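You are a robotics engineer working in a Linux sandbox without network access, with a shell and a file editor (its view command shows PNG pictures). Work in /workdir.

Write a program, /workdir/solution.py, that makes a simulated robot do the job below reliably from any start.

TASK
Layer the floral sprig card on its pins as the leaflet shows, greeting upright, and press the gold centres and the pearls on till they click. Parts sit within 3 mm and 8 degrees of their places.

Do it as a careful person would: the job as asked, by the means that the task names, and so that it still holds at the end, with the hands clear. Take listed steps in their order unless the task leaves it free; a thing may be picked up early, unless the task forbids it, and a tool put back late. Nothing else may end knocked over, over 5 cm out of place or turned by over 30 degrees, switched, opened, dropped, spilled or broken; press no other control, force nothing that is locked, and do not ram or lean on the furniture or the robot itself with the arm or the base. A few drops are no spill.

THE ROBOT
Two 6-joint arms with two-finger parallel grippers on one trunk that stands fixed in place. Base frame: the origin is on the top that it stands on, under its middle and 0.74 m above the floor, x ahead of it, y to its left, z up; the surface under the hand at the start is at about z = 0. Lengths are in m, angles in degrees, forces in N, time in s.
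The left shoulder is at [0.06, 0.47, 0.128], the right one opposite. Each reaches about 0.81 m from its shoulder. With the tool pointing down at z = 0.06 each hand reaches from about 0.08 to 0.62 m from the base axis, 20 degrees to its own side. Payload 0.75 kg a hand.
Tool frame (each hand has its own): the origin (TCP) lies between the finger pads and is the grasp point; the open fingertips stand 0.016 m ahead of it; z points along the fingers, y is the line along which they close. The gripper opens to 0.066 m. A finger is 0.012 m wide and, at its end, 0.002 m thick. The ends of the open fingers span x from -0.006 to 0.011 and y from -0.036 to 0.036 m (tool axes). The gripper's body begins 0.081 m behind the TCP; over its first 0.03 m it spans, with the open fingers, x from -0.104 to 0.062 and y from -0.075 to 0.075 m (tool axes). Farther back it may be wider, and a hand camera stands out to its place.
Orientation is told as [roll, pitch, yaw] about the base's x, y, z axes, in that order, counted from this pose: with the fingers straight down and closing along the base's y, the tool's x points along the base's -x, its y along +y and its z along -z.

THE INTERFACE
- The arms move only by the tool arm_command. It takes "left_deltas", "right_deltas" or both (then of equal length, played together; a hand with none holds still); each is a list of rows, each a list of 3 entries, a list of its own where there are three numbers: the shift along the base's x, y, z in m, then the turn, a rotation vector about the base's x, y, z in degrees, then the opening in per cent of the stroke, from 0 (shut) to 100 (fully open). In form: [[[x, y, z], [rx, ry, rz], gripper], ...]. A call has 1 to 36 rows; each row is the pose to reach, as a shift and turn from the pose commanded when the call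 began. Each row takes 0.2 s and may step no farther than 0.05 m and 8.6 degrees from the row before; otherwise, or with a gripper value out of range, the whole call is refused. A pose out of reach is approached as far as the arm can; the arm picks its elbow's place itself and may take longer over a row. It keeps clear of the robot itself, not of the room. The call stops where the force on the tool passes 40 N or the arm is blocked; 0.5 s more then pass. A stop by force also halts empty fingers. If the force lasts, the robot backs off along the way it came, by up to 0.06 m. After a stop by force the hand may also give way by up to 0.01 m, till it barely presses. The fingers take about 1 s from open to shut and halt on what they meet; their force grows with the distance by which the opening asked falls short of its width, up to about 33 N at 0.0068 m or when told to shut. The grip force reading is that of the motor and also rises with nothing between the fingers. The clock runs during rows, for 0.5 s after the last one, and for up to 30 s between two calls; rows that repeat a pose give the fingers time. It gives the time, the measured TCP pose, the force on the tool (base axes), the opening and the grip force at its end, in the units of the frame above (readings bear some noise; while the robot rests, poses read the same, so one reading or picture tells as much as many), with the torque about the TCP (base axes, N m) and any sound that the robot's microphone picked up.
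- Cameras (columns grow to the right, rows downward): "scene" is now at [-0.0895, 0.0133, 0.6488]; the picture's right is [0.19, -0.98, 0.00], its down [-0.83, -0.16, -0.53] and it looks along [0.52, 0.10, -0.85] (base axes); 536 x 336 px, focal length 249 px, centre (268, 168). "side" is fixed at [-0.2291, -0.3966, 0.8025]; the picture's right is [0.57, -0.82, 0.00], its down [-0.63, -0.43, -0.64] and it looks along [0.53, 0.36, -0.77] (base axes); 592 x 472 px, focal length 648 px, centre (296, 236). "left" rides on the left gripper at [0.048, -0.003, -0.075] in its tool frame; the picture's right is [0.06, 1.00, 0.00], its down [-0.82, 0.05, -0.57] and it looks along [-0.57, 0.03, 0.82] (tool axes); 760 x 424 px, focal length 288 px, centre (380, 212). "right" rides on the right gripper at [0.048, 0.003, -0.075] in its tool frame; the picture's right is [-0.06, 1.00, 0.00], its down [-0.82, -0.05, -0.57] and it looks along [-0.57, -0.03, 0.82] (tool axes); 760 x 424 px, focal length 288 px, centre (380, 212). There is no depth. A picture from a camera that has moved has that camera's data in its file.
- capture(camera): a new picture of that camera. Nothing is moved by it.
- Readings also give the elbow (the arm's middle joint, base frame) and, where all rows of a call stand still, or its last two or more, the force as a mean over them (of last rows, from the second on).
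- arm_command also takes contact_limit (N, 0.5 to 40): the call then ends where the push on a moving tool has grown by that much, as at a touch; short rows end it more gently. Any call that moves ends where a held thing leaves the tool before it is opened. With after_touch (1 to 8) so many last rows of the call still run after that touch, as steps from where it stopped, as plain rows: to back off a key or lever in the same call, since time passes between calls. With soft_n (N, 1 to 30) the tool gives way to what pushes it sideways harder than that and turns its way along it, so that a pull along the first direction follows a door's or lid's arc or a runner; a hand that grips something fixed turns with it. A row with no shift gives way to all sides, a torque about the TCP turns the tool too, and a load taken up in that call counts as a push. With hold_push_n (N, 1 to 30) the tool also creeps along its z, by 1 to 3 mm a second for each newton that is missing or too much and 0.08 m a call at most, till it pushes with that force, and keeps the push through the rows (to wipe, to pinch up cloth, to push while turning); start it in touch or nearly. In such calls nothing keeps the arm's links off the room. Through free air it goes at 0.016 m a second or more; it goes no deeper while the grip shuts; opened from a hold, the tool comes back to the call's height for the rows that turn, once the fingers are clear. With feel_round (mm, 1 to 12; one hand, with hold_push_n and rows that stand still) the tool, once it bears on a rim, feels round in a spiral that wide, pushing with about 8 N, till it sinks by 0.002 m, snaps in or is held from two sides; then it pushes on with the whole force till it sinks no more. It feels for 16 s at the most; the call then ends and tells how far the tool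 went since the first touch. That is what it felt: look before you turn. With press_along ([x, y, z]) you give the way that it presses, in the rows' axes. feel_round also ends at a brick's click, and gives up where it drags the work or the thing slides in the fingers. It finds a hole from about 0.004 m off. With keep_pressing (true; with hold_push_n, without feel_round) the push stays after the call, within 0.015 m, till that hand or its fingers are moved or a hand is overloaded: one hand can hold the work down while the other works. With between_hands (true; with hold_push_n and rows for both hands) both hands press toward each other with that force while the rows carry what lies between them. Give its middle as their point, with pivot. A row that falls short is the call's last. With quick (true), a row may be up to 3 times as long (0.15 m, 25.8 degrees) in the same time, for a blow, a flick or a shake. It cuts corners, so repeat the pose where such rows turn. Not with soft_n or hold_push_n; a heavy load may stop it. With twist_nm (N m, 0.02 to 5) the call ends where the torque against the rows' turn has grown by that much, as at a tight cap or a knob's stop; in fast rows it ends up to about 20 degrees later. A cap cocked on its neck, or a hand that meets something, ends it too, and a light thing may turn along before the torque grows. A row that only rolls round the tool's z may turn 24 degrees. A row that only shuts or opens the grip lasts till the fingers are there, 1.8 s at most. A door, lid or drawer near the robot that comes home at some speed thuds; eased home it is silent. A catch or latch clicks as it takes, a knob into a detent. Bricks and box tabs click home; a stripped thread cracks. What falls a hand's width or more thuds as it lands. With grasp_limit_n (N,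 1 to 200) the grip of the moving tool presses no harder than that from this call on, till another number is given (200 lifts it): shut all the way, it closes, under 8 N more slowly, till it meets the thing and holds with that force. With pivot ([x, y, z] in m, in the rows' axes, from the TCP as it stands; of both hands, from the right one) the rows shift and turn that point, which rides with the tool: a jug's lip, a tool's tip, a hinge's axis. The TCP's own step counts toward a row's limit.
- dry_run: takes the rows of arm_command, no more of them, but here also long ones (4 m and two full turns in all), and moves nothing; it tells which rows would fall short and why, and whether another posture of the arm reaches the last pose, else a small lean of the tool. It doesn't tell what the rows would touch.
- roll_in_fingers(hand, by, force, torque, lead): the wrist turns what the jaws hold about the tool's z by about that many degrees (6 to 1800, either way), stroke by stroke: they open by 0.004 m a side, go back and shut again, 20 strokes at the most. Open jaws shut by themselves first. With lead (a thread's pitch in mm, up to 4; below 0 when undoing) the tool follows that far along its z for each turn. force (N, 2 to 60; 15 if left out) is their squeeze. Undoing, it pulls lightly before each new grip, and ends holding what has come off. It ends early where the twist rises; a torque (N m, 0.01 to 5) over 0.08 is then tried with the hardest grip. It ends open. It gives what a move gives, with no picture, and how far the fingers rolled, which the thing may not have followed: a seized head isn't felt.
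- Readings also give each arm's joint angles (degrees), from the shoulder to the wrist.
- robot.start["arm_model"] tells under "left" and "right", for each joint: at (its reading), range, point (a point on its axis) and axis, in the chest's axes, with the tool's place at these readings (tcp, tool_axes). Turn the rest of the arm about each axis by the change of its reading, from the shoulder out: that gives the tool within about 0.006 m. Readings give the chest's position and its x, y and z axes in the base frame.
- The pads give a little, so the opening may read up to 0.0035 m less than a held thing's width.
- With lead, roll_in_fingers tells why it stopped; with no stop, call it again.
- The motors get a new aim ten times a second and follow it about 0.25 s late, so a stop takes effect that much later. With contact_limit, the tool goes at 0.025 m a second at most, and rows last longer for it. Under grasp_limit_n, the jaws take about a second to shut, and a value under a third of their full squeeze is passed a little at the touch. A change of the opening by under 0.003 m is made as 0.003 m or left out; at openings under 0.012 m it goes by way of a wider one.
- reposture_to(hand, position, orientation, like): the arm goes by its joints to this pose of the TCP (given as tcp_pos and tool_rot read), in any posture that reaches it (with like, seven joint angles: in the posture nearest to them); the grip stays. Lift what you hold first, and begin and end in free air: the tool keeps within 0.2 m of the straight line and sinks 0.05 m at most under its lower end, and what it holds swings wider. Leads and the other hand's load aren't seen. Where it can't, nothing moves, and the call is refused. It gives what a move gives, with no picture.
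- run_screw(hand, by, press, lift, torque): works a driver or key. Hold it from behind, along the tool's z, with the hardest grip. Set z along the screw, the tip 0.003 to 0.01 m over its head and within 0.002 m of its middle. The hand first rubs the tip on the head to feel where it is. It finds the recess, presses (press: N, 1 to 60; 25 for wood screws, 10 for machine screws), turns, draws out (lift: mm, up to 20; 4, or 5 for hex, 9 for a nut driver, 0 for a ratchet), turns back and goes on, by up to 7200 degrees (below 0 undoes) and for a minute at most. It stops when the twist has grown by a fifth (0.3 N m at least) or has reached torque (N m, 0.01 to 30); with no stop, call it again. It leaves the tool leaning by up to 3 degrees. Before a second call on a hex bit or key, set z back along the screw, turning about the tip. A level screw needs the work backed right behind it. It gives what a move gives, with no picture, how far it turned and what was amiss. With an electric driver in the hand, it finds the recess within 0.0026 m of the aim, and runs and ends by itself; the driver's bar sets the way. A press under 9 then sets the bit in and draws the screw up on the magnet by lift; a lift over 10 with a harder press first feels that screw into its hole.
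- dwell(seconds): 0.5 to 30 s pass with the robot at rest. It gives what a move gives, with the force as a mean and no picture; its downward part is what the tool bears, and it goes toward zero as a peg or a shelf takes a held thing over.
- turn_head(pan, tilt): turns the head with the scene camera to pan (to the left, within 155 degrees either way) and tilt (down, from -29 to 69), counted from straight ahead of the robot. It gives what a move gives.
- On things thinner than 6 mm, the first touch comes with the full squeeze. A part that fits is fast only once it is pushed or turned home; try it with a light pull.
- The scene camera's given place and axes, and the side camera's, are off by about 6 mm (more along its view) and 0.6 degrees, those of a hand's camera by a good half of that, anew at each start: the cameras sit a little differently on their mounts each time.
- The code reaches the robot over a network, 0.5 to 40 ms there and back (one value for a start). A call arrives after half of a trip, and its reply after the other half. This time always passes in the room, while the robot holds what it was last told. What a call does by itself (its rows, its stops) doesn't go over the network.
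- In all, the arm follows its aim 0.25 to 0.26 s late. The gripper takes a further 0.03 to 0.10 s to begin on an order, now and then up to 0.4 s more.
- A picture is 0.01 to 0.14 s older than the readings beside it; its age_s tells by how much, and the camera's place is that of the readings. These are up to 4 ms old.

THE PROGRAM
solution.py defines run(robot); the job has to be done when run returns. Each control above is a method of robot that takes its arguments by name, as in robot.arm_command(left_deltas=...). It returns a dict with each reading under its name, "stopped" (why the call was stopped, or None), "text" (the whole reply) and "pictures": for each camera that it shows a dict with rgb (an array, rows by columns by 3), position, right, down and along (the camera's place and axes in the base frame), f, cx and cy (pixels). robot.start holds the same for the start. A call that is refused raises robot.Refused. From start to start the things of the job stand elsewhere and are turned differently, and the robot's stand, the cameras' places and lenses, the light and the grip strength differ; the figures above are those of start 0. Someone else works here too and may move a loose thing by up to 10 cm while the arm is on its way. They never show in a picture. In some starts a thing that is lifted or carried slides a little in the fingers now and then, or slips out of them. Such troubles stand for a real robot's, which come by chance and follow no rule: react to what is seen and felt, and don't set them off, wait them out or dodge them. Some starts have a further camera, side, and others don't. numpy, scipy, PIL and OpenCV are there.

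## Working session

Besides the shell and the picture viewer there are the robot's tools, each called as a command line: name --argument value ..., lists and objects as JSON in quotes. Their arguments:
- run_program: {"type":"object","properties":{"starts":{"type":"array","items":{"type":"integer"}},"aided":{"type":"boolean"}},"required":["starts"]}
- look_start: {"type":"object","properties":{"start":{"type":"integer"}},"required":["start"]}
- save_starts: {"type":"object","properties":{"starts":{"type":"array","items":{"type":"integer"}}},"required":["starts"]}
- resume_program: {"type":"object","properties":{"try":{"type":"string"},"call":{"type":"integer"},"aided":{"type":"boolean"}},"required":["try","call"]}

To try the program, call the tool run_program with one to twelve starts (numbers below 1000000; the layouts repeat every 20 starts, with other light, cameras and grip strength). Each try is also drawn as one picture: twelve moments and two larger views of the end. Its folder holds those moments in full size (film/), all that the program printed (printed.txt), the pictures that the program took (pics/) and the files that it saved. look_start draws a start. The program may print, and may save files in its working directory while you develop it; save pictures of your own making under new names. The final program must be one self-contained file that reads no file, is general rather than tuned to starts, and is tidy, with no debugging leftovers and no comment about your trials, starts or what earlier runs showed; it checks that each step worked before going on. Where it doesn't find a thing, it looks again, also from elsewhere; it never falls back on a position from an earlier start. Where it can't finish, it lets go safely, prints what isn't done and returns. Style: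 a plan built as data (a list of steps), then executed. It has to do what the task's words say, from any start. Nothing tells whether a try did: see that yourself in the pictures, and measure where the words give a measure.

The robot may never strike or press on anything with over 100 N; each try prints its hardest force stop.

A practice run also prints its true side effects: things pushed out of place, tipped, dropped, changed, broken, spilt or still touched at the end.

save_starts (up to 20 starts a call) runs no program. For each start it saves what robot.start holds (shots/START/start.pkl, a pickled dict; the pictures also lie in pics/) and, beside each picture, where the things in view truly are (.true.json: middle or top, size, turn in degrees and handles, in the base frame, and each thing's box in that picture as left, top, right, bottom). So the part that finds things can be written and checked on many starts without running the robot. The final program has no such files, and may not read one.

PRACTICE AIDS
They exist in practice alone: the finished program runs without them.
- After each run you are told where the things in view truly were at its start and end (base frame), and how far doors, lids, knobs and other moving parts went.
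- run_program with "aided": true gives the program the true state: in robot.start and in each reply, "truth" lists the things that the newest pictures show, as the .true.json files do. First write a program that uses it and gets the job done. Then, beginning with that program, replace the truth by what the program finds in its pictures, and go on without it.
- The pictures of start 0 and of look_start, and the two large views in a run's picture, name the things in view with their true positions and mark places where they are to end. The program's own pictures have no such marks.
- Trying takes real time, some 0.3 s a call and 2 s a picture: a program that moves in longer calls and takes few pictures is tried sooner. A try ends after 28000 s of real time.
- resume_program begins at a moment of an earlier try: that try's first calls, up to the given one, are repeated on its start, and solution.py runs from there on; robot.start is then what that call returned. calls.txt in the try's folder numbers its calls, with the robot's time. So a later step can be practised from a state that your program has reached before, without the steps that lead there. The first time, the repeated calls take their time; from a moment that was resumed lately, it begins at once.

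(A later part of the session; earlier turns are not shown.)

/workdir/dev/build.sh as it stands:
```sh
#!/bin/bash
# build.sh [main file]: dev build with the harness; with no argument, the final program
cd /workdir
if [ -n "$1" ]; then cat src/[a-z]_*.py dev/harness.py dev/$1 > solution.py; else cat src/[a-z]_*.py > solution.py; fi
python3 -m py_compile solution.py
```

```bash
cd /workdir; dev/build.sh; python3 dev/lint.py; rm -rf dev/src_v15; cp -r src dev/src_v15; cat src/b_shapes.py
```

```text
undefined self in top
unused globals set()
unused attrs set()
unknown attrs set()
lines 2090 long []

# ---------------------------------------------------------------- the kit's shapes

MAT_TOP = 9.0
CARD_TOP = 14.0
PANEL_TOP = 16.3
HOLE = 2.47     # radius
PINS = {'pink': (-43, 5, 35.5), 'orange': (2, 21, 35.5), 'yellow': (46, 8, 35.5),
        'left': (-41, -42, 27.5), 'right': (41, -42, 27.5)}


class Flat:
    """A cut-out, given by its upper rim (anticlockwise), the height of its edge, and its holes."""
    halo = 0    # pixels by which its whole outline may seem swollen or shrunk

    def __init__(self, rim, edge, symmetry, holes=((0, 0),), thickness=3.7, spacing=1.5, printed=0):
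        self.printed = printed      # radius within which print hides its own colour
        self.edge, self.period, self.top = edge, 2 * np.pi / symmetry, rim[:, 2].max()
        self.holes, self.thickness = at_height(np.reshape(holes, (-1, 2)), 0), thickness
        self.points, self.ways = along_edges(rim, spacing)
        self.radius = np.linalg.norm(self.points[:, :2], axis=1).max()
        self.bore = np.zeros((2, 0, 3))

    def rests(self, leaning):
        """The ways in which it may lie on a level top, or lean on something, as poses."""
        if not leaning:
            return [pose(rot=turn(z=yaw)) for yaw in np.arange(0, self.period, 2 / self.radius)]
        ways = product(circle(1, np.arange(8) * np.pi / 4), (25 * DEG, 50 * DEG), np.arange(0, self.period, 4 / self.radius))
        return [pose((0, 0, 0.5 * self.radius * np.sin(lean)), turn(*lean * axis) @ turn(z=yaw)) for axis, lean, yaw in ways]

    def gripped(self, axis, scale):
        """The shape squeezed along an axis, with its holes open to view."""
        shape, squeeze = copy(self), np.eye(3) + (scale - 1) * np.outer(axis, axis)
        shape.points, shape.ways = self.points @ squeeze, unit(self.ways @ squeeze)
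        ring = at_height(circle(HOLE, -np.arange(24) * np.pi / 12), 0)
        shape.bore = np.array([(self.holes[:, None] + ring @ squeeze).reshape(-1, 3),
                               np.tile(unit(np.cross(ring, [0, 0, 1]) @ squeeze), (len(self.holes), 1))])
        return shape

    def span(self, middle, yaw):
        """The middle and the width of what the fingers close on, set about that middle with that yaw."""
        across = (self.points - middle) @ turn(z=yaw)
        low, high = np.percentile(across[abs(across[:, 0]) < 6.5, 1], (0, 100))
        return middle + turn(z=yaw)[:, 1] * (low + high) / 2, high - low

    def cover(self, eye):
        facing = np.sum((eye - self.points) * np.cross(self.ways, [0, 0, 1]), axis=1) > 0
        return self.points - facing[:, None] * [0, 0, self.edge]

    def outline(self, eye):
        """Points of the outline as seen from the eye, and its direction there."""
        points, ways = self.bore
        slant = np.sum((eye - points) * np.cross(ways, [0, 0, 1]), axis=1) / eye[2]
        sight = self.thickness * np.linalg.norm((eye - points)[:, :2], axis=1) / eye[2]
        clear = 2 * HOLE * abs(slant) * self.thickness > sight ** 2
        points = points + (slant < 0)[:, None] * [0, 0, self.thickness]
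        return np.vstack([self.cover(eye), points[clear]]), np.vstack([self.ways, ways[clear]])


class Round:
    """A convex turned body, given by (radius, height) pairs."""
    period, printed, halo, holes = 0.1, 0, 1.2, np.zeros((1, 3))

    def __init__(self, profile):
        angles = np.arange(48) * np.pi / 24
        self.points = np.vstack([at_height(circle(r, angles), z) for r, z in profile])
        self.radius, _, self.top = self.points.max(axis=0)

    def rests(self, leaning):
        toppled = pose((-self.top / 2, 0, self.radius), turn(y=np.pi / (4 if leaning else 2)))
        return [np.eye(4), *(pose(rot=turn(z=yaw * 20 * DEG)) @ toppled for yaw in range(18))]

    def gripped(self, axis, scale):
        return self

    def span(self, middle, yaw):
        return middle, 2 * self.radius

    def cover(self, eye):
        sight = unit(-eye)
        across = unit(np.cross(sight, [0.01, 1, 0]))
        rays = self.points - eye
        flat = rays @ np.c_[across, np.cross(across, sight)] / (rays @ sight)[:, None]
        return self.points[cv2.convexHull(np.float32(flat * 1e3), returnPoints=False)[:, 0]]

    def outline(self, eye):
        return along_edges(self.cover(eye), 0.8)


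def rectangle(half_x, half_y, z, edge, spacing=3.5):
    corners = np.array([[-1, -1], [1, -1], [1, 1], [-1, 1]]) * [half_x, half_y]
    return Flat(at_height(corners, z), edge, 2, [p[:2] for p in PINS.values()], edge, spacing)


def stem_shape(half_width=2.68, ring=7.14):
    """The stem, about its middle hole."""
    spine = np.array([(-72.8, -23.9), (-59.8, -8), *(PINS[c][:2] for c in ('pink', 'orange', 'yellow')), (71.8, 15.8)])
    spine -= PINS['orange'][:2]
    rim = []
    for line in (spine, spine[::-1]):
        ways = np.unwrap(np.arctan2(*np.diff(line, axis=0).T[::-1]))
        for joint, before, after in zip(line[1:-1], ways, ways[1:]):
            if abs(joint[0]) < 50:
                neck = np.arcsin(half_width / ring)
                rim.append(joint + circle(ring, np.linspace(before - np.pi + neck, after - neck, 13)))
            else:
                rim.append(joint + circle(half_width, [(before + after - np.pi) / 2]))
        rim.append(line[-1] + circle(half_width, ways[-1] + np.linspace(-np.pi / 2, np.pi / 2, 5)))
    return Flat(at_height(np.vstack(rim), 3.1), 3.0, 1, spine[2:5], 3.1)


def leaf_shape():
    quarter = np.array([(32.9, 0), (30.4, 2.95), (27.3, 5.53), (24.3, 7.45), (21.3, 8.84), (18.2, 9.55), (15.2, 9.45),
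                        (12.1, 8.58), (9.1, 7.22), (7.1, 5.4), (4.96, 5), (3.5, 6.1), (1.8, 6.8), (0, 7.05)])
    half = np.vstack([quarter, quarter[-2:0:-1] * [-1, 1]])
    return Flat(at_height(np.vstack([half, -half]), 2.5), 2.5, 2, thickness=2.5)


def blossom_shape(radius, height, cup):
    angles = np.array([-33, -29, -24, -18, -12, -6, 0, 6, 12, 18, 24, 29, 33]) * DEG
    radii = radius * np.interp(abs(angles) / DEG, [0, 6, 12, 18, 24, 29, 33], [1, .985, .97, .923, .873, .795, .713])
    petal = at_height(circle(radii[:, None], angles), height - cup * (radius - radii * np.cos(angles)))
    return Flat(np.vstack([petal @ turn(z=k * 72 * DEG).T for k in range(5)]), 0, 5)


def banner_shape(length=55.85, width=9.03, notch=4.7):
    half = np.array([(length, -width), (length - notch, 0), (length, width)])
    return Flat(at_height(np.vstack([half, -half]), 5.0), 5.0, 2, [(-41, 0), (41, 0)], 5.0, printed=29)


def cap_shape(radius, height, dome):
    arc = np.linspace(0, np.pi / 2, 8)
    return Round([(radius, 0), *np.c_[radius * np.cos(arc), height - dome * (1 - np.sin(arc))]])


class Ink:
    """The edges of a print, each with the ink on its left."""
    top = halo = 0

    def __init__(self, points, ways):
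        self.points, self.ways = points, ways

    def outline(self, eye):
        return self.points, self.ways

    def cover(self, eye):
        return self.points


class Fingers:
    """The edges of both fingers that the hand's own camera sees."""
    SIDE = np.array([(10.1, 15.9, -28), (4.85, 2.14, 0), (4.85, 0, 0), (-4.85, 0, 0), (-16.1, 3.2, -30)])
    top = halo = 0

    def __init__(self, opening):
        self.sides = [(self.SIDE + [0, opening / 2, 0]) * [1, sign, 1] for sign in (1, -1)]

    def outline(self, eye):
        lines = [along_edges(side[k:k + 2][::sign], 1.0, closed=False)
                 for side, sign in zip(self.sides, (1, -1)) for k in (0, 2, 3)]
        return np.vstack([p[1:-1] for p, _ in lines]), np.vstack([w[1:-1] for _, w in lines])

    def cover(self, eye):
        return self.sides[0]


@dataclass(eq=False)
class Thing:
    name: str
    colour: str
    shape: object
    rest: float                 # height of its underside where it is laid out
    pose: np.ndarray = None     # None while its place is unknown
    doubt: np.ndarray = None    # covariance of the pose
    stand: np.ndarray = None    # points on top of the stand that it was laid out on
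    trail: tuple = ()           # where it has been, the latest place first
    slack: tuple = (0, 0)       # how far its height (mm) and its lean (degrees) may be off
    placed: bool = False
    fast: bool = False          # whether it has clicked home

    @property
    def summit(self):
        return self.pose[2, 3] + self.shape.top

    @property
    def toppled(self):
        return self.pose[2, 2] < 0.5

    @property
    def middle(self):
        return apply(self.pose, (0, 0, self.shape.top / 2))

    @property
    def on_stand(self):
        return self.rest > MAT_TOP and not self.placed and self.pose is not None and abs(self.pose[2, 3] - self.rest) < 0.1

    def note_stand(self):
        if self.on_stand:
            post = apply(self.pose, at_height(circle(7, np.arange(12) * np.pi / 6), 0))
            self.stand = post if len(self.shape.holes) == 1 else self.footprint()

    def note_place(self, place):
        self.trail = (place[:2], *(old for old in self.trail if np.hypot(*(place[:2] - old)) > 25))[:2]

    def lose(self, place):
        """Notes that it is no longer known where it lies, but that it may be near that place."""
        self.pose, self.placed = None, False
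        self.note_place(place)

    def footprint(self):
        """Points all over the area under it."""
        return apply(self.pose, np.vstack([self.shape.points[::3] * [share, share, 0] for share in (0.25, 0.5, 0.75, 1)]))


def kit():
    leaves, centre, pearl = leaf_shape(), cap_shape(6.25, 14, 4.9), cap_shape(5.9, 11.7, 4.8)
    things = [
        Thing('card', 'pink', rectangle(85.35, 60.4, 0.3, 0), CARD_TOP),
        Thing('mat', 'grey', rectangle(339.4, 139.5, MAT_TOP, MAT_TOP, 6), 0),
        Thing('panel', 'white', rectangle(82.29, 57.26, 2, 2), 23),
        Thing('banner', 'navy', banner_shape(), 23),
        Thing('large pink', 'pink', blossom_shape(23.3, 9.8, 0.25), 21),
        Thing('large orange', 'orange', blossom_shape(20.2, 9.8, 0.33), 21),
        Thing('large yellow', 'yellow', blossom_shape(17.74, 9.7, 0.40), 21),
        Thing('small pink', 'pink', blossom_shape(16.77, 8.9, 0.37), 21),
        Thing('small orange', 'orange', blossom_shape(14.55, 8.8, 0.54), 21),
        Thing('small yellow', 'yellow', blossom_shape(12.75, 8.8, 0.68), 21),
        *(Thing(f'leaves {k}', 'green', leaves, 21) for k in (1, 2, 3)),
        Thing('stem', 'green', stem_shape(), 21),
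        *(Thing(f'centre {k}', 'gold', centre, MAT_TOP) for k in (1, 2, 3)),
        *(Thing(f'pearl {k}', 'pearl', pearl, MAT_TOP) for k in (1, 2)),
    ]
    return {thing.name: thing for thing in things}
```

```bash
cd /workdir; cat src/c_vision.py; grep -n -i -E "open\(|pickle|truth|import |print\(" solution.py
```

```text
# ---------------------------------------------------------------- pictures

# Lowest and highest hue in degrees, and least and full strength, of the log colours.
HUES = {'pink': (-8, 40, 0.12, 0.7), 'orange': (-60, -35, 0.12, 0.95), 'yellow': (-95, -66, 0.12, 1.15),
        'gold': (-95, -52, 0.42, 1.15), 'green': (-155, -108, 0.12, 0.6)}


def log_colour(rgb):
    """Log red over green, log blue over green and log brightness."""
    logs = np.log(np.float32(rgb) + 6)
    return np.stack([logs[..., 0] - logs[..., 1], logs[..., 2] - logs[..., 1], logs.mean(-1)], -1)


def grey_of(rgb):
    """The colour that the grey things have in this picture: beside the wood, it is the bluest of the common ones."""
    colours = log_colour(cv2.GaussianBlur(rgb, (0, 0), 1))[::6, ::6].reshape(-1, 3)
    colours = colours[colours[:, 2] > np.percentile(colours[:, 2], 90) - 0.8]
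    crowds = cKDTree(colours[:, :2]).query_ball_point(colours[:, :2], 0.03, return_length=True)
    grey = max(colours[crowds > 0.2 * crowds.max()], key=lambda colour: colour[1] - colour[0])
    for _ in range(3):
        grey = np.median(colours[np.hypot(*(colours - grey).T[:2]) < 0.04], axis=0)
    return np.float32(grey)


def hue_match(colour, seen, slack=0):
    low, high = HUES[colour][:2]
    hue = np.arctan2(seen[..., 1], seen[..., 0]) / DEG
    return ramp(hue + slack, low - 5, low + 5) * ramp(hue - slack, high + 5, high - 5)


def rim_match(colour, inside, outside):
    """How much two colours look like the two sides of the rim of a thing of that colour (0 to 1)."""
    strength, lighter = np.hypot(inside[..., 0], inside[..., 1]), inside[..., 2] - outside[..., 2]
    beside = np.hypot(outside[..., 0], outside[..., 1])
    if colour == 'ink':
        return ramp((inside - outside) @ [1, -1, 0], 0.05, 0.12) * ramp(beside, 0.25, 0.15)
    if colour == 'dark':
        return ramp(lighter, -0.25, -0.55)
    if colour == 'navy':
        return ramp(lighter, -0.12, -0.3) * ramp(inside[..., 1] - inside[..., 0], 0, 0.08)
    if colour == 'white':
        return ramp(strength, 0.28, 0.18) * np.maximum(ramp(lighter, 0.06, 0.18), ramp(beside, 0.1, 0.3))
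    if colour == 'pearl':
        jump = np.hypot((inside - outside) @ [1, -1, 0] / 0.08, lighter / 0.4)
        return ramp(strength, 0.4, 0.28) * ramp(inside @ [1, -1, 0], -0.02, 0.04) * ramp(jump, 0.45, 1)
    if colour == 'grey':
        return ramp(strength, 0.2, 0.1) * ramp(outside[..., 0] - outside[..., 1], 0.12, 0.25)
    contrast = 0.55 * ramp(np.linalg.norm(inside - outside, axis=-1), 0.05, 0.16)
    if colour == 'gold':        # it mirrors what lies beside it, but for the blue
        on_yellow = ramp(outside[..., 1], -0.6, -0.8)
        ends = np.maximum((1 - on_yellow) * ramp((outside - inside)[..., 1], 0.08, 0.25), on_yellow * contrast)
        return ramp(inside[..., 1], -0.15, -0.4) * ramp(inside[..., 0], 0, 0.12) * ends
    kept = np.sum(inside[..., :2] * outside[..., :2], axis=-1) / (strength ** 2 + 1e-6)
    return hue_match(colour, inside, 8) * ramp(strength - HUES[colour][2], 0, 0.13) * np.maximum(ramp(kept, 0.8, 0.55), contrast)


def sample(image, px):
    return cv2.remap(image, np.float32(px[..., 0]), np.float32(px[..., 1]), cv2.INTER_LINEAR)


def fill(mask, px, value=1):
    cv2.fillPoly(mask, [np.int32(np.clip(px, -3e4, 3e4) * 16)], value, shift=4)


class View:
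    """One picture, with the pose of its camera as far as it is known."""

    def __init__(self, picture, grey, camera):
        self.rgb = np.float32(picture['rgb'])
        self.colours = log_colour(cv2.GaussianBlur(self.rgb, (0, 0), 0.7)) - grey
        self.camera, self.matches = camera, defaultdict(Match)
        self.focal, self.centre = picture['f'], np.array([picture['cx'], picture['cy']]) - 0.5
        self.free = np.pad(np.ones(np.subtract(self.rgb.shape[:2], 2), np.float32), 1)

    def balance(self, points):
        """Makes the colour that most of these points have the grey one. Returns the change."""
        px = self.project(points)[None]
        seen = sample(self.colours, px)[sample(self.free, px) > 0.5]
        change = np.median(seen, axis=0) if len(seen) > 40 else np.zeros(3, np.float32)
        self.colours -= change
        return change

    def project(self, points):
        local = apply(inverse(self.camera), points)
        return self.centre + self.focal * local[:, :2] / np.maximum(local[:, 2:], 5)

    def plan(self, where, xs, ys):
        """The colours on a grid in the level plane of that pose, and where they are in plain view."""
        grid = np.stack(np.meshgrid(xs, ys), -1)
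        px = self.project(apply(where, at_height(grid.reshape(-1, 2), 0))).reshape(grid.shape)
        return sample(self.colours, px), sample(self.free, px)

    def on_level(self, px, z):
        """Where the rays through these pixels meet the height z."""
        rays = at_height((np.atleast_2d(px) - self.centre) / self.focal, 1) @ self.camera[:3, :3].T
        return self.camera[:3, 3] + rays * (z - self.camera[2, 3]) / np.minimum(rays[:, 2:], -0.02)

    def eye(self, where):
        return apply(inverse(where), self.camera[:3, 3])

    def cover(self, shape, where):
        return self.project(apply(where, shape.cover(self.eye(where))))

    def share(self, thing):
        """How much of the thing's outline is in plain view."""
        return sample(self.free, self.cover(thing.shape, thing.pose)[None]).mean()

    def without(self, things):
        """This view with the things blanked out."""
        view = copy(self)
        view.free = self.free.copy()
        for thing in things:
            fill(view.free, self.cover(thing.shape, thing.pose), 0)
        return view

    def distance(self, thing):
        return np.linalg.norm((thing.pose - self.camera)[:3, 3])

    def hide_fingers(self, hand, opening):
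        rows, columns = self.free.shape
        for side in Fingers(max(opening - 0.6, 0)).sides:
            knee, *tip, back = self.project(apply(hand, side))
            outward = np.sign(knee[0] - tip[0][0])
            knee = knee + 0.6 * (knee - tip[0])
            border = knee + [outward * columns, -40]
            far = back + 8 * (back - tip[-1])
            fill(self.free, np.array([border, knee, *tip, far, [border[0], 9 * rows]]), 0)

    def find_edges(self, px, normals, colour, reach, free):
        """For each pixel, how far along its normal the colour ends, and whether it does."""
        steps = np.arange(-reach - 3, reach + 4)
        lines = px[:, None] + steps[None, :, None] * normals[:, None]
        seen, clear = sample(self.colours, lines), sample(free, lines)

        def shifted(values, k):
            return values[:, 3 + k:len(steps) - 3 + k]

        score = np.minimum(np.minimum(shifted(clear, -3), shifted(clear, 3)), shifted(clear, 0))
        for k in (2, 3):
            score = np.minimum(score, rim_match(colour, shifted(seen, -k), shifted(seen, k)))
        slope = np.linalg.norm(shifted(seen, 1) - shifted(seen, -1), axis=-1)
        score = score * (0.3 + 0.7 * slope / (np.max(slope * (score > 0.3), axis=1, keepdims=True) + 1e-6))
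        best = np.argmax(score * (1 - 0.5 * abs(steps[3:-3]) / (reach + 1)), axis=1)
        found = score[np.arange(len(best)), best] > 0.25
        offsets = steps[3:-3][best].astype(float)
        for _ in range(2):
            profile = sample(self.rgb, px[:, None] + (offsets[:, None] + np.linspace(-3, 3, 13))[..., None] * normals[:, None])
            outside = profile[:, -2:].mean(1)
            jump = profile[:, :2].mean(1) - outside
            key = jump - 0.6 * jump.mean(1, keepdims=True) * (colour in (*HUES, 'ink', 'pearl'))
            share = np.einsum('nkc,nc->nk', profile - outside[:, None], key) / (np.sum(jump * key, 1)[:, None] + 1e-6)
            offsets += np.clip(0.5 * np.clip(share[:, 1:-1], -0.3, 1.3).sum(1) - 2.75, -1.5, 1.5)
        return offsets, found & (np.linalg.norm(jump, axis=1) > 15)

    def outline(self, shape, where):
        """Points of a shape's outline, with their pixels and the outward normals there."""
        points, ways = shape.outline(self.eye(where))
        px = self.project(apply(where, points))
        return points, px, unit(self.project(apply(where, points + 0.1 * ways)) - px) @ [[0, 1], [-1, 0]]

    def rim_shares(self, thing, where, shifts):
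        """For each shift of that pose, how much of the thing's outline would lie on rims of its colour."""
        points, _, normals = self.outline(thing.shape, where)
        some = np.linspace(0, len(points), 35, endpoint=False).astype(int)
        px = self.project((shifts[:, None] + apply(where, points[some])).reshape(-1, 3)).reshape(len(shifts), -1, 2)
        sides = (sample(self.colours, px + side * normals[some]) for side in (-2.5, 2.5))
        return np.mean(rim_match(thing.colour, *sides) * sample(self.free, px), axis=1)

    def trace(self, thing, reach, free):
        """Points of the thing's outline that show, each with the pixel and normal of the edge found there."""
        points, px, normals = self.outline(thing.shape, thing.pose)
        depth = apply(inverse(self.camera) @ thing.pose, points)[:, 2]
        shown = (sample(free, px[None])[0] > 0.5) & (depth > 20)
        points, px, normals = points[shown], px[shown], normals[shown]
        if not shown.any():
            return points, px, px, 0
        offsets, found = self.find_edges(px, normals, thing.colour, reach, free)
        return points[found], (px + offsets[:, None] * normals)[found], normals[found], shown.sum()

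    def misfit(self, where, points, px, normals):
        """Pixels from the outline to its edges, and their change with a shift of each point."""
        world = apply(where, points)
        local = apply(inverse(self.camera), world)
        slopes = np.c_[normals, -np.sum(normals * local[:, :2], 1) / local[:, 2]] * self.focal / local[:, 2:]
        return np.sum((px - self.project(world)) * normals, 1), slopes @ self.camera[:3, :3].T, world


@dataclass
class Match:
    """How well a thing's outline lies on the edges of a picture."""
    shown: int = 0
    hits: int = 0

    def good(self, share=0.5, least=12):
        return self.hits >= max(least, share * self.shown)


def reaches_for(pixels):
    """How far to look for edges in each round of a fit."""
    return [reach for reach in (40, 28, 20, 14, 10, 7, 5, 3, 3) if reach <= max(pixels, 5)]


def align(view, things, camera_doubt, pivot, reaches):
    """Fits the camera and the things to the picture, each as far as its doubt allows.

    The camera's doubt is that of a twist about the pivot. Returns the twist
    that was made, the doubt that is left of it, and each thing's match.
    """
    mount = inverse(pose(pivot)) @ view.camera
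    priors = [pose(pivot)] + [thing.pose for thing in things]
    weights = [np.linalg.inv(d + 1e-12 * np.eye(6)) for d in [camera_doubt] + [thing.doubt for thing in things]]
    twists = np.zeros((len(priors), 6))
    matches = {thing: Match() for thing in things}
    for reach in reaches:
        free, traces = view.free.copy(), {}
        for thing in sorted(things, key=lambda t: -t.summit):
            traces[thing] = view.trace(thing, reach, free)
            fill(free, view.cover(thing.shape, thing.pose), 0)
        scale = max(0.45, (reach - 1.5) / 3.5)
        for _ in range(3):
            normal, pull = np.zeros((twists.size, twists.size)), np.zeros(twists.size)
            for k, weight in enumerate(weights):
                normal[6 * k:6 * k + 6, 6 * k:6 * k + 6] = weight
                pull[6 * k:6 * k + 6] = -weight @ twists[k]
            for k, thing in enumerate(things, 1):
                errors, slopes, world = view.misfit(thing.pose, *traces[thing][:3])
                halo = thing.shape.halo
                uneven = errors - np.clip(np.median(errors) if len(errors) else 0, -halo, halo)
                matches[thing] = Match(traces[thing][3], int(np.sum(abs(uneven) < 1.0)))
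                rows = np.c_[-slopes, -np.cross(world - pivot - twists[0, :3], slopes),
                             slopes, np.cross(world - thing.pose[:3, 3], slopes)]
                trust = 0.4 / (scale ** 2 + uneven ** 2)
                weighted = trust[:, None] * (rows - trust @ rows * halo ** 2 / (1 + halo ** 2 * trust.sum()))
                index = np.r_[:6, 6 * k:6 * k + 6]
                normal[np.ix_(index, index)] += rows.T @ weighted
                pull[index] += errors @ weighted
            doubts = np.linalg.inv(normal)
            twists += (doubts @ pull).reshape(-1, 6)
            view.camera = nudged(priors[0], twists[0]) @ mount
            for k, thing in enumerate(things, 1):
                thing.pose = nudged(priors[k], twists[k])
    for k, thing in enumerate(things, 1):
        thing.doubt = doubts[6 * k:6 * k + 6, 6 * k:6 * k + 6]
    return twists[0], doubts[:6, :6], matches


def fit(view, thing, pixels):
    """Fits one thing to a picture whose camera is known, from so many pixels away. Returns its match."""
    return align(view, [thing], spread(0, 0, 0, 0), np.zeros(3), reaches_for(pixels))[2][thing]


def fit_all(views, thing, pixels):
    """Fits one thing to several pictures. Returns the least share of its outline that one of them shows."""
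    doubt = thing.doubt
    for reach in reaches_for(pixels):
        thing.doubt = doubt
        matches = [align(view, [thing], spread(0, 0, 0, 0), np.zeros(3), [reach])[2][thing] for view in views]
    wholes = [len(view.outline(thing.shape, thing.pose)[0]) for view in views]
    return min(match.hits / max(match.shown, 0.8 * whole) for match, whole in zip(matches, wholes))


def likely_poses(views, thing, middle, others, leaning):
    """The poses near the middle, up to 21 mm above it, in which the thing best suits the pictures."""
    if thing.shape.radius > 40:
        spots = [spot(view, thing, middle, 60, middle[2] + rise + 8 * leaning, others)[1] for view in views for rise in (0, 12)]
        return [where for where in spots if where is not None]
    across = np.arange(-36, 37, 2 if leaning else 1.5)
    shifts, found = np.array(list(product(across, across, np.arange(0, 22, 3.5)))), []
    for twin in (other for other in others if other.shape is thing.shape):
        shifts = shifts[np.linalg.norm((middle + shifts - twin.pose[:3, 3])[:, :2], axis=1) > 9]
    for rest in thing.shape.rests(leaning):
        where = pose(middle) @ rest
        shares = sum(view.rim_shares(thing, where, shifts) for view in views)
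        found.append((shares.max(), pose(shifts[shares.argmax()]) @ where))
    return [where for _, where in sorted(found, key=lambda pair: -pair[0])[:8]]


def evidence(colour, seen, free):
    """How much each point of a top view has that colour."""
    strength = np.hypot(seen[..., 0], seen[..., 1])
    if colour in HUES:
        return hue_match(colour, seen) * ramp(strength + 0.08, *HUES[colour][2:])
    plain = (strength < 0.08) & (free > 0)
    level = np.median(seen[plain, 2]) if plain.any() else 0
    plain = np.float32(plain & (abs(seen[..., 2] - level) < 0.2))
    level += cv2.GaussianBlur(plain * (seen[..., 2] - level), (0, 0), 15) / (cv2.GaussianBlur(plain, (0, 0), 15) + 0.01)
    if colour == 'pearl':
        return ramp(seen @ [1, -1, 0], 0.01, 0.09) * ramp(strength, 0.21, 0.14) * ramp(seen[..., 2] - level, -0.5, -0.2)
    if colour == 'white':
        return ramp(seen[..., 2] - level, 0.02, 0.25) * ramp(strength, 0.28, 0.15)
    return ramp(seen[..., 2] - level, -0.15, -0.5) * ramp(seen[..., 1] - seen[..., 0], -0.05, 0.08)


def coloured(view, thing):
    """How much of the thing's area in the picture has its colour."""
    inside = np.zeros_like(view.free)
    fill(inside, view.cover(thing.shape, thing.pose))
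    inside *= view.free
    return np.sum(evidence(thing.colour, view.colours, view.free) * inside) / (inside.sum() + 1)


def spot(view, thing, middle, radius, height, others=(), yaw=0, play=np.pi):
    """Seeks the thing lying level within the radius of that middle. Returns a score (0 to 1) and its pose."""
    size = thing.shape.radius
    cell = max(0.5, size / 40, np.max(radius) / 220)
    level, pad = height + 0.7 * thing.shape.top, int((size + 12) / cell)
    half = np.int32(np.broadcast_to(radius, 2) / cell)
    grid = np.stack(np.meshgrid(*(np.arange(-h - pad, h + pad + 1) for h in half)), -1) * cell + middle[:2]
    px = view.project(at_height(grid.reshape(-1, 2), level)).reshape(grid.shape)
    taken = np.zeros_like(view.free)
    for other in others:
        fill(taken, view.cover(other.shape, other.pose))
    free, vacant = sample(view.free, px), 1 - sample(cv2.dilate(taken, np.ones((3, 3))), px)
    shows = np.float32(evidence(thing.colour, sample(view.colours, px), free * vacant) * free * vacant)
    unprinted = np.hypot(*np.mgrid[-pad:pad + 1, -pad:pad + 1]) * cell >= thing.shape.printed
    band = cv2.getStructuringElement(cv2.MORPH_ELLIPSE, (2 * int(max(4 / cell, 2)) + 1,) * 2)
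    play, best = min(play, thing.shape.period / 2), (0, None)
    for turned in np.arange(-play, play, min(3 / size, 0.12)):
        where = pose([*middle[:2], height], turn(z=yaw + turned))
        inside = np.zeros((2 * pad + 1,) * 2, np.float32)
        fill(inside, (view.on_level(view.cover(thing.shape, where), level) - where[:3, 3])[:, :2] / cell + pad)
        own, around = inside * unprinted, cv2.dilate(inside, band) - inside
        scores = cv2.matchTemplate(shows, own / own.sum() - 0.8 * around / around.sum(), cv2.TM_CCORR)
        _, score, _, place = cv2.minMaxLoc(scores)
        if score > best[0]:
            best = (score, nudged(where, np.r_[(place - half) * cell, 0, 0, 0, 0]))
    return best


def ink_skew(view, thing):
    """Above 0 where the print's tall letters point to the thing's top, below 0 where it is upside down."""
    heights = np.arange(-7, 7.1, 0.25)
    seen, free = view.plan(raised(thing.pose, thing.shape.top), np.arange(-28, 28, 0.4), heights)
    light = seen[:, free.min(axis=0) > 0.5, 2]
    if light.shape[1] < 20:
        return 0
    dark, bright = np.percentile(light, (25, 95))
    ink = ramp(light, (dark + bright) / 2, bright).sum(axis=1) + 1e-6
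    heights -= np.average(heights, weights=ink)
    return np.average(heights ** 3, weights=ink) / np.average(heights ** 2, weights=ink) ** 1.5


def printed_ring(view):
    """The ring that is printed on the laid panel, as a thing to take bearings from."""
    view = view.without(Thing('pin', 'gold', cap_shape(3.5, top, 1), 0, pose((x, y, 1))) for x, y, top in PINS.values())
    level, corner = pose((0, 0, PANEL_TOP)), np.array([-70, -52])
    warmth = cv2.GaussianBlur(view.plan(level, *(np.arange(c, -c, 0.5) for c in corner))[0] @ [1, -1, 0], (0, 0), 1.2)
    rims = cv2.findContours(np.uint8(warmth > np.percentile(warmth, 35) + 0.11), cv2.RETR_LIST, cv2.CHAIN_APPROX_NONE)[0]
    edges = [along_edges(at_height(corner + rim[::-4, 0] / 2, 0), 2.2) for rim in rims if len(rim) > 100]
    if not edges:
        return None
    ring = Thing('ring', 'ink', Ink(*map(np.vstack, zip(*edges))), PANEL_TOP, level, spread(0.15, 0.1, 0.1, 0.15), placed=True)
    _, px, normals, _ = view.trace(ring, 3, view.free)
    points, onward = (view.on_level(p, PANEL_TOP) - level[:3, 3] for p in (px, px + normals @ [[0, -1], [1, 0]]))
    return replace(ring, shape=Ink(points, unit(onward - points))) if len(points) > 40 else None
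7:from collections import defaultdict
8:from contextlib import suppress
9:from copy import copy
10:from dataclasses import dataclass, replace
11:from itertools import product
13:import cv2
14:import numpy as np
15:from scipy.spatial import cKDTree
16:from scipy.spatial.transform import Rotation
306:            self.stand = post if len(self.shape.holes) == 1 else self.footprint()
316:    def footprint(self):
956:            print(f'Something cracked at the {self.side} hand and may be spoilt.')
1684:    taken = np.vstack([bench.fixtures(), bench.card.footprint() * 1.1, *(other.footprint() for other in bench.known())])
1686:    points = np.vstack([apply(inverse(thing.pose), thing.footprint()), apply(grasp, fingers)])
1921:            return print(f'Still askew: {", ".join(map(str, turned))}.')
2057:            print(f'{step}: {trouble}')
2086:            print(f'{bench.done[-1]}: done')
2088:        print(f'Gave up: {trouble}. Not done: {", ".join(map(str, steps))}.')
```

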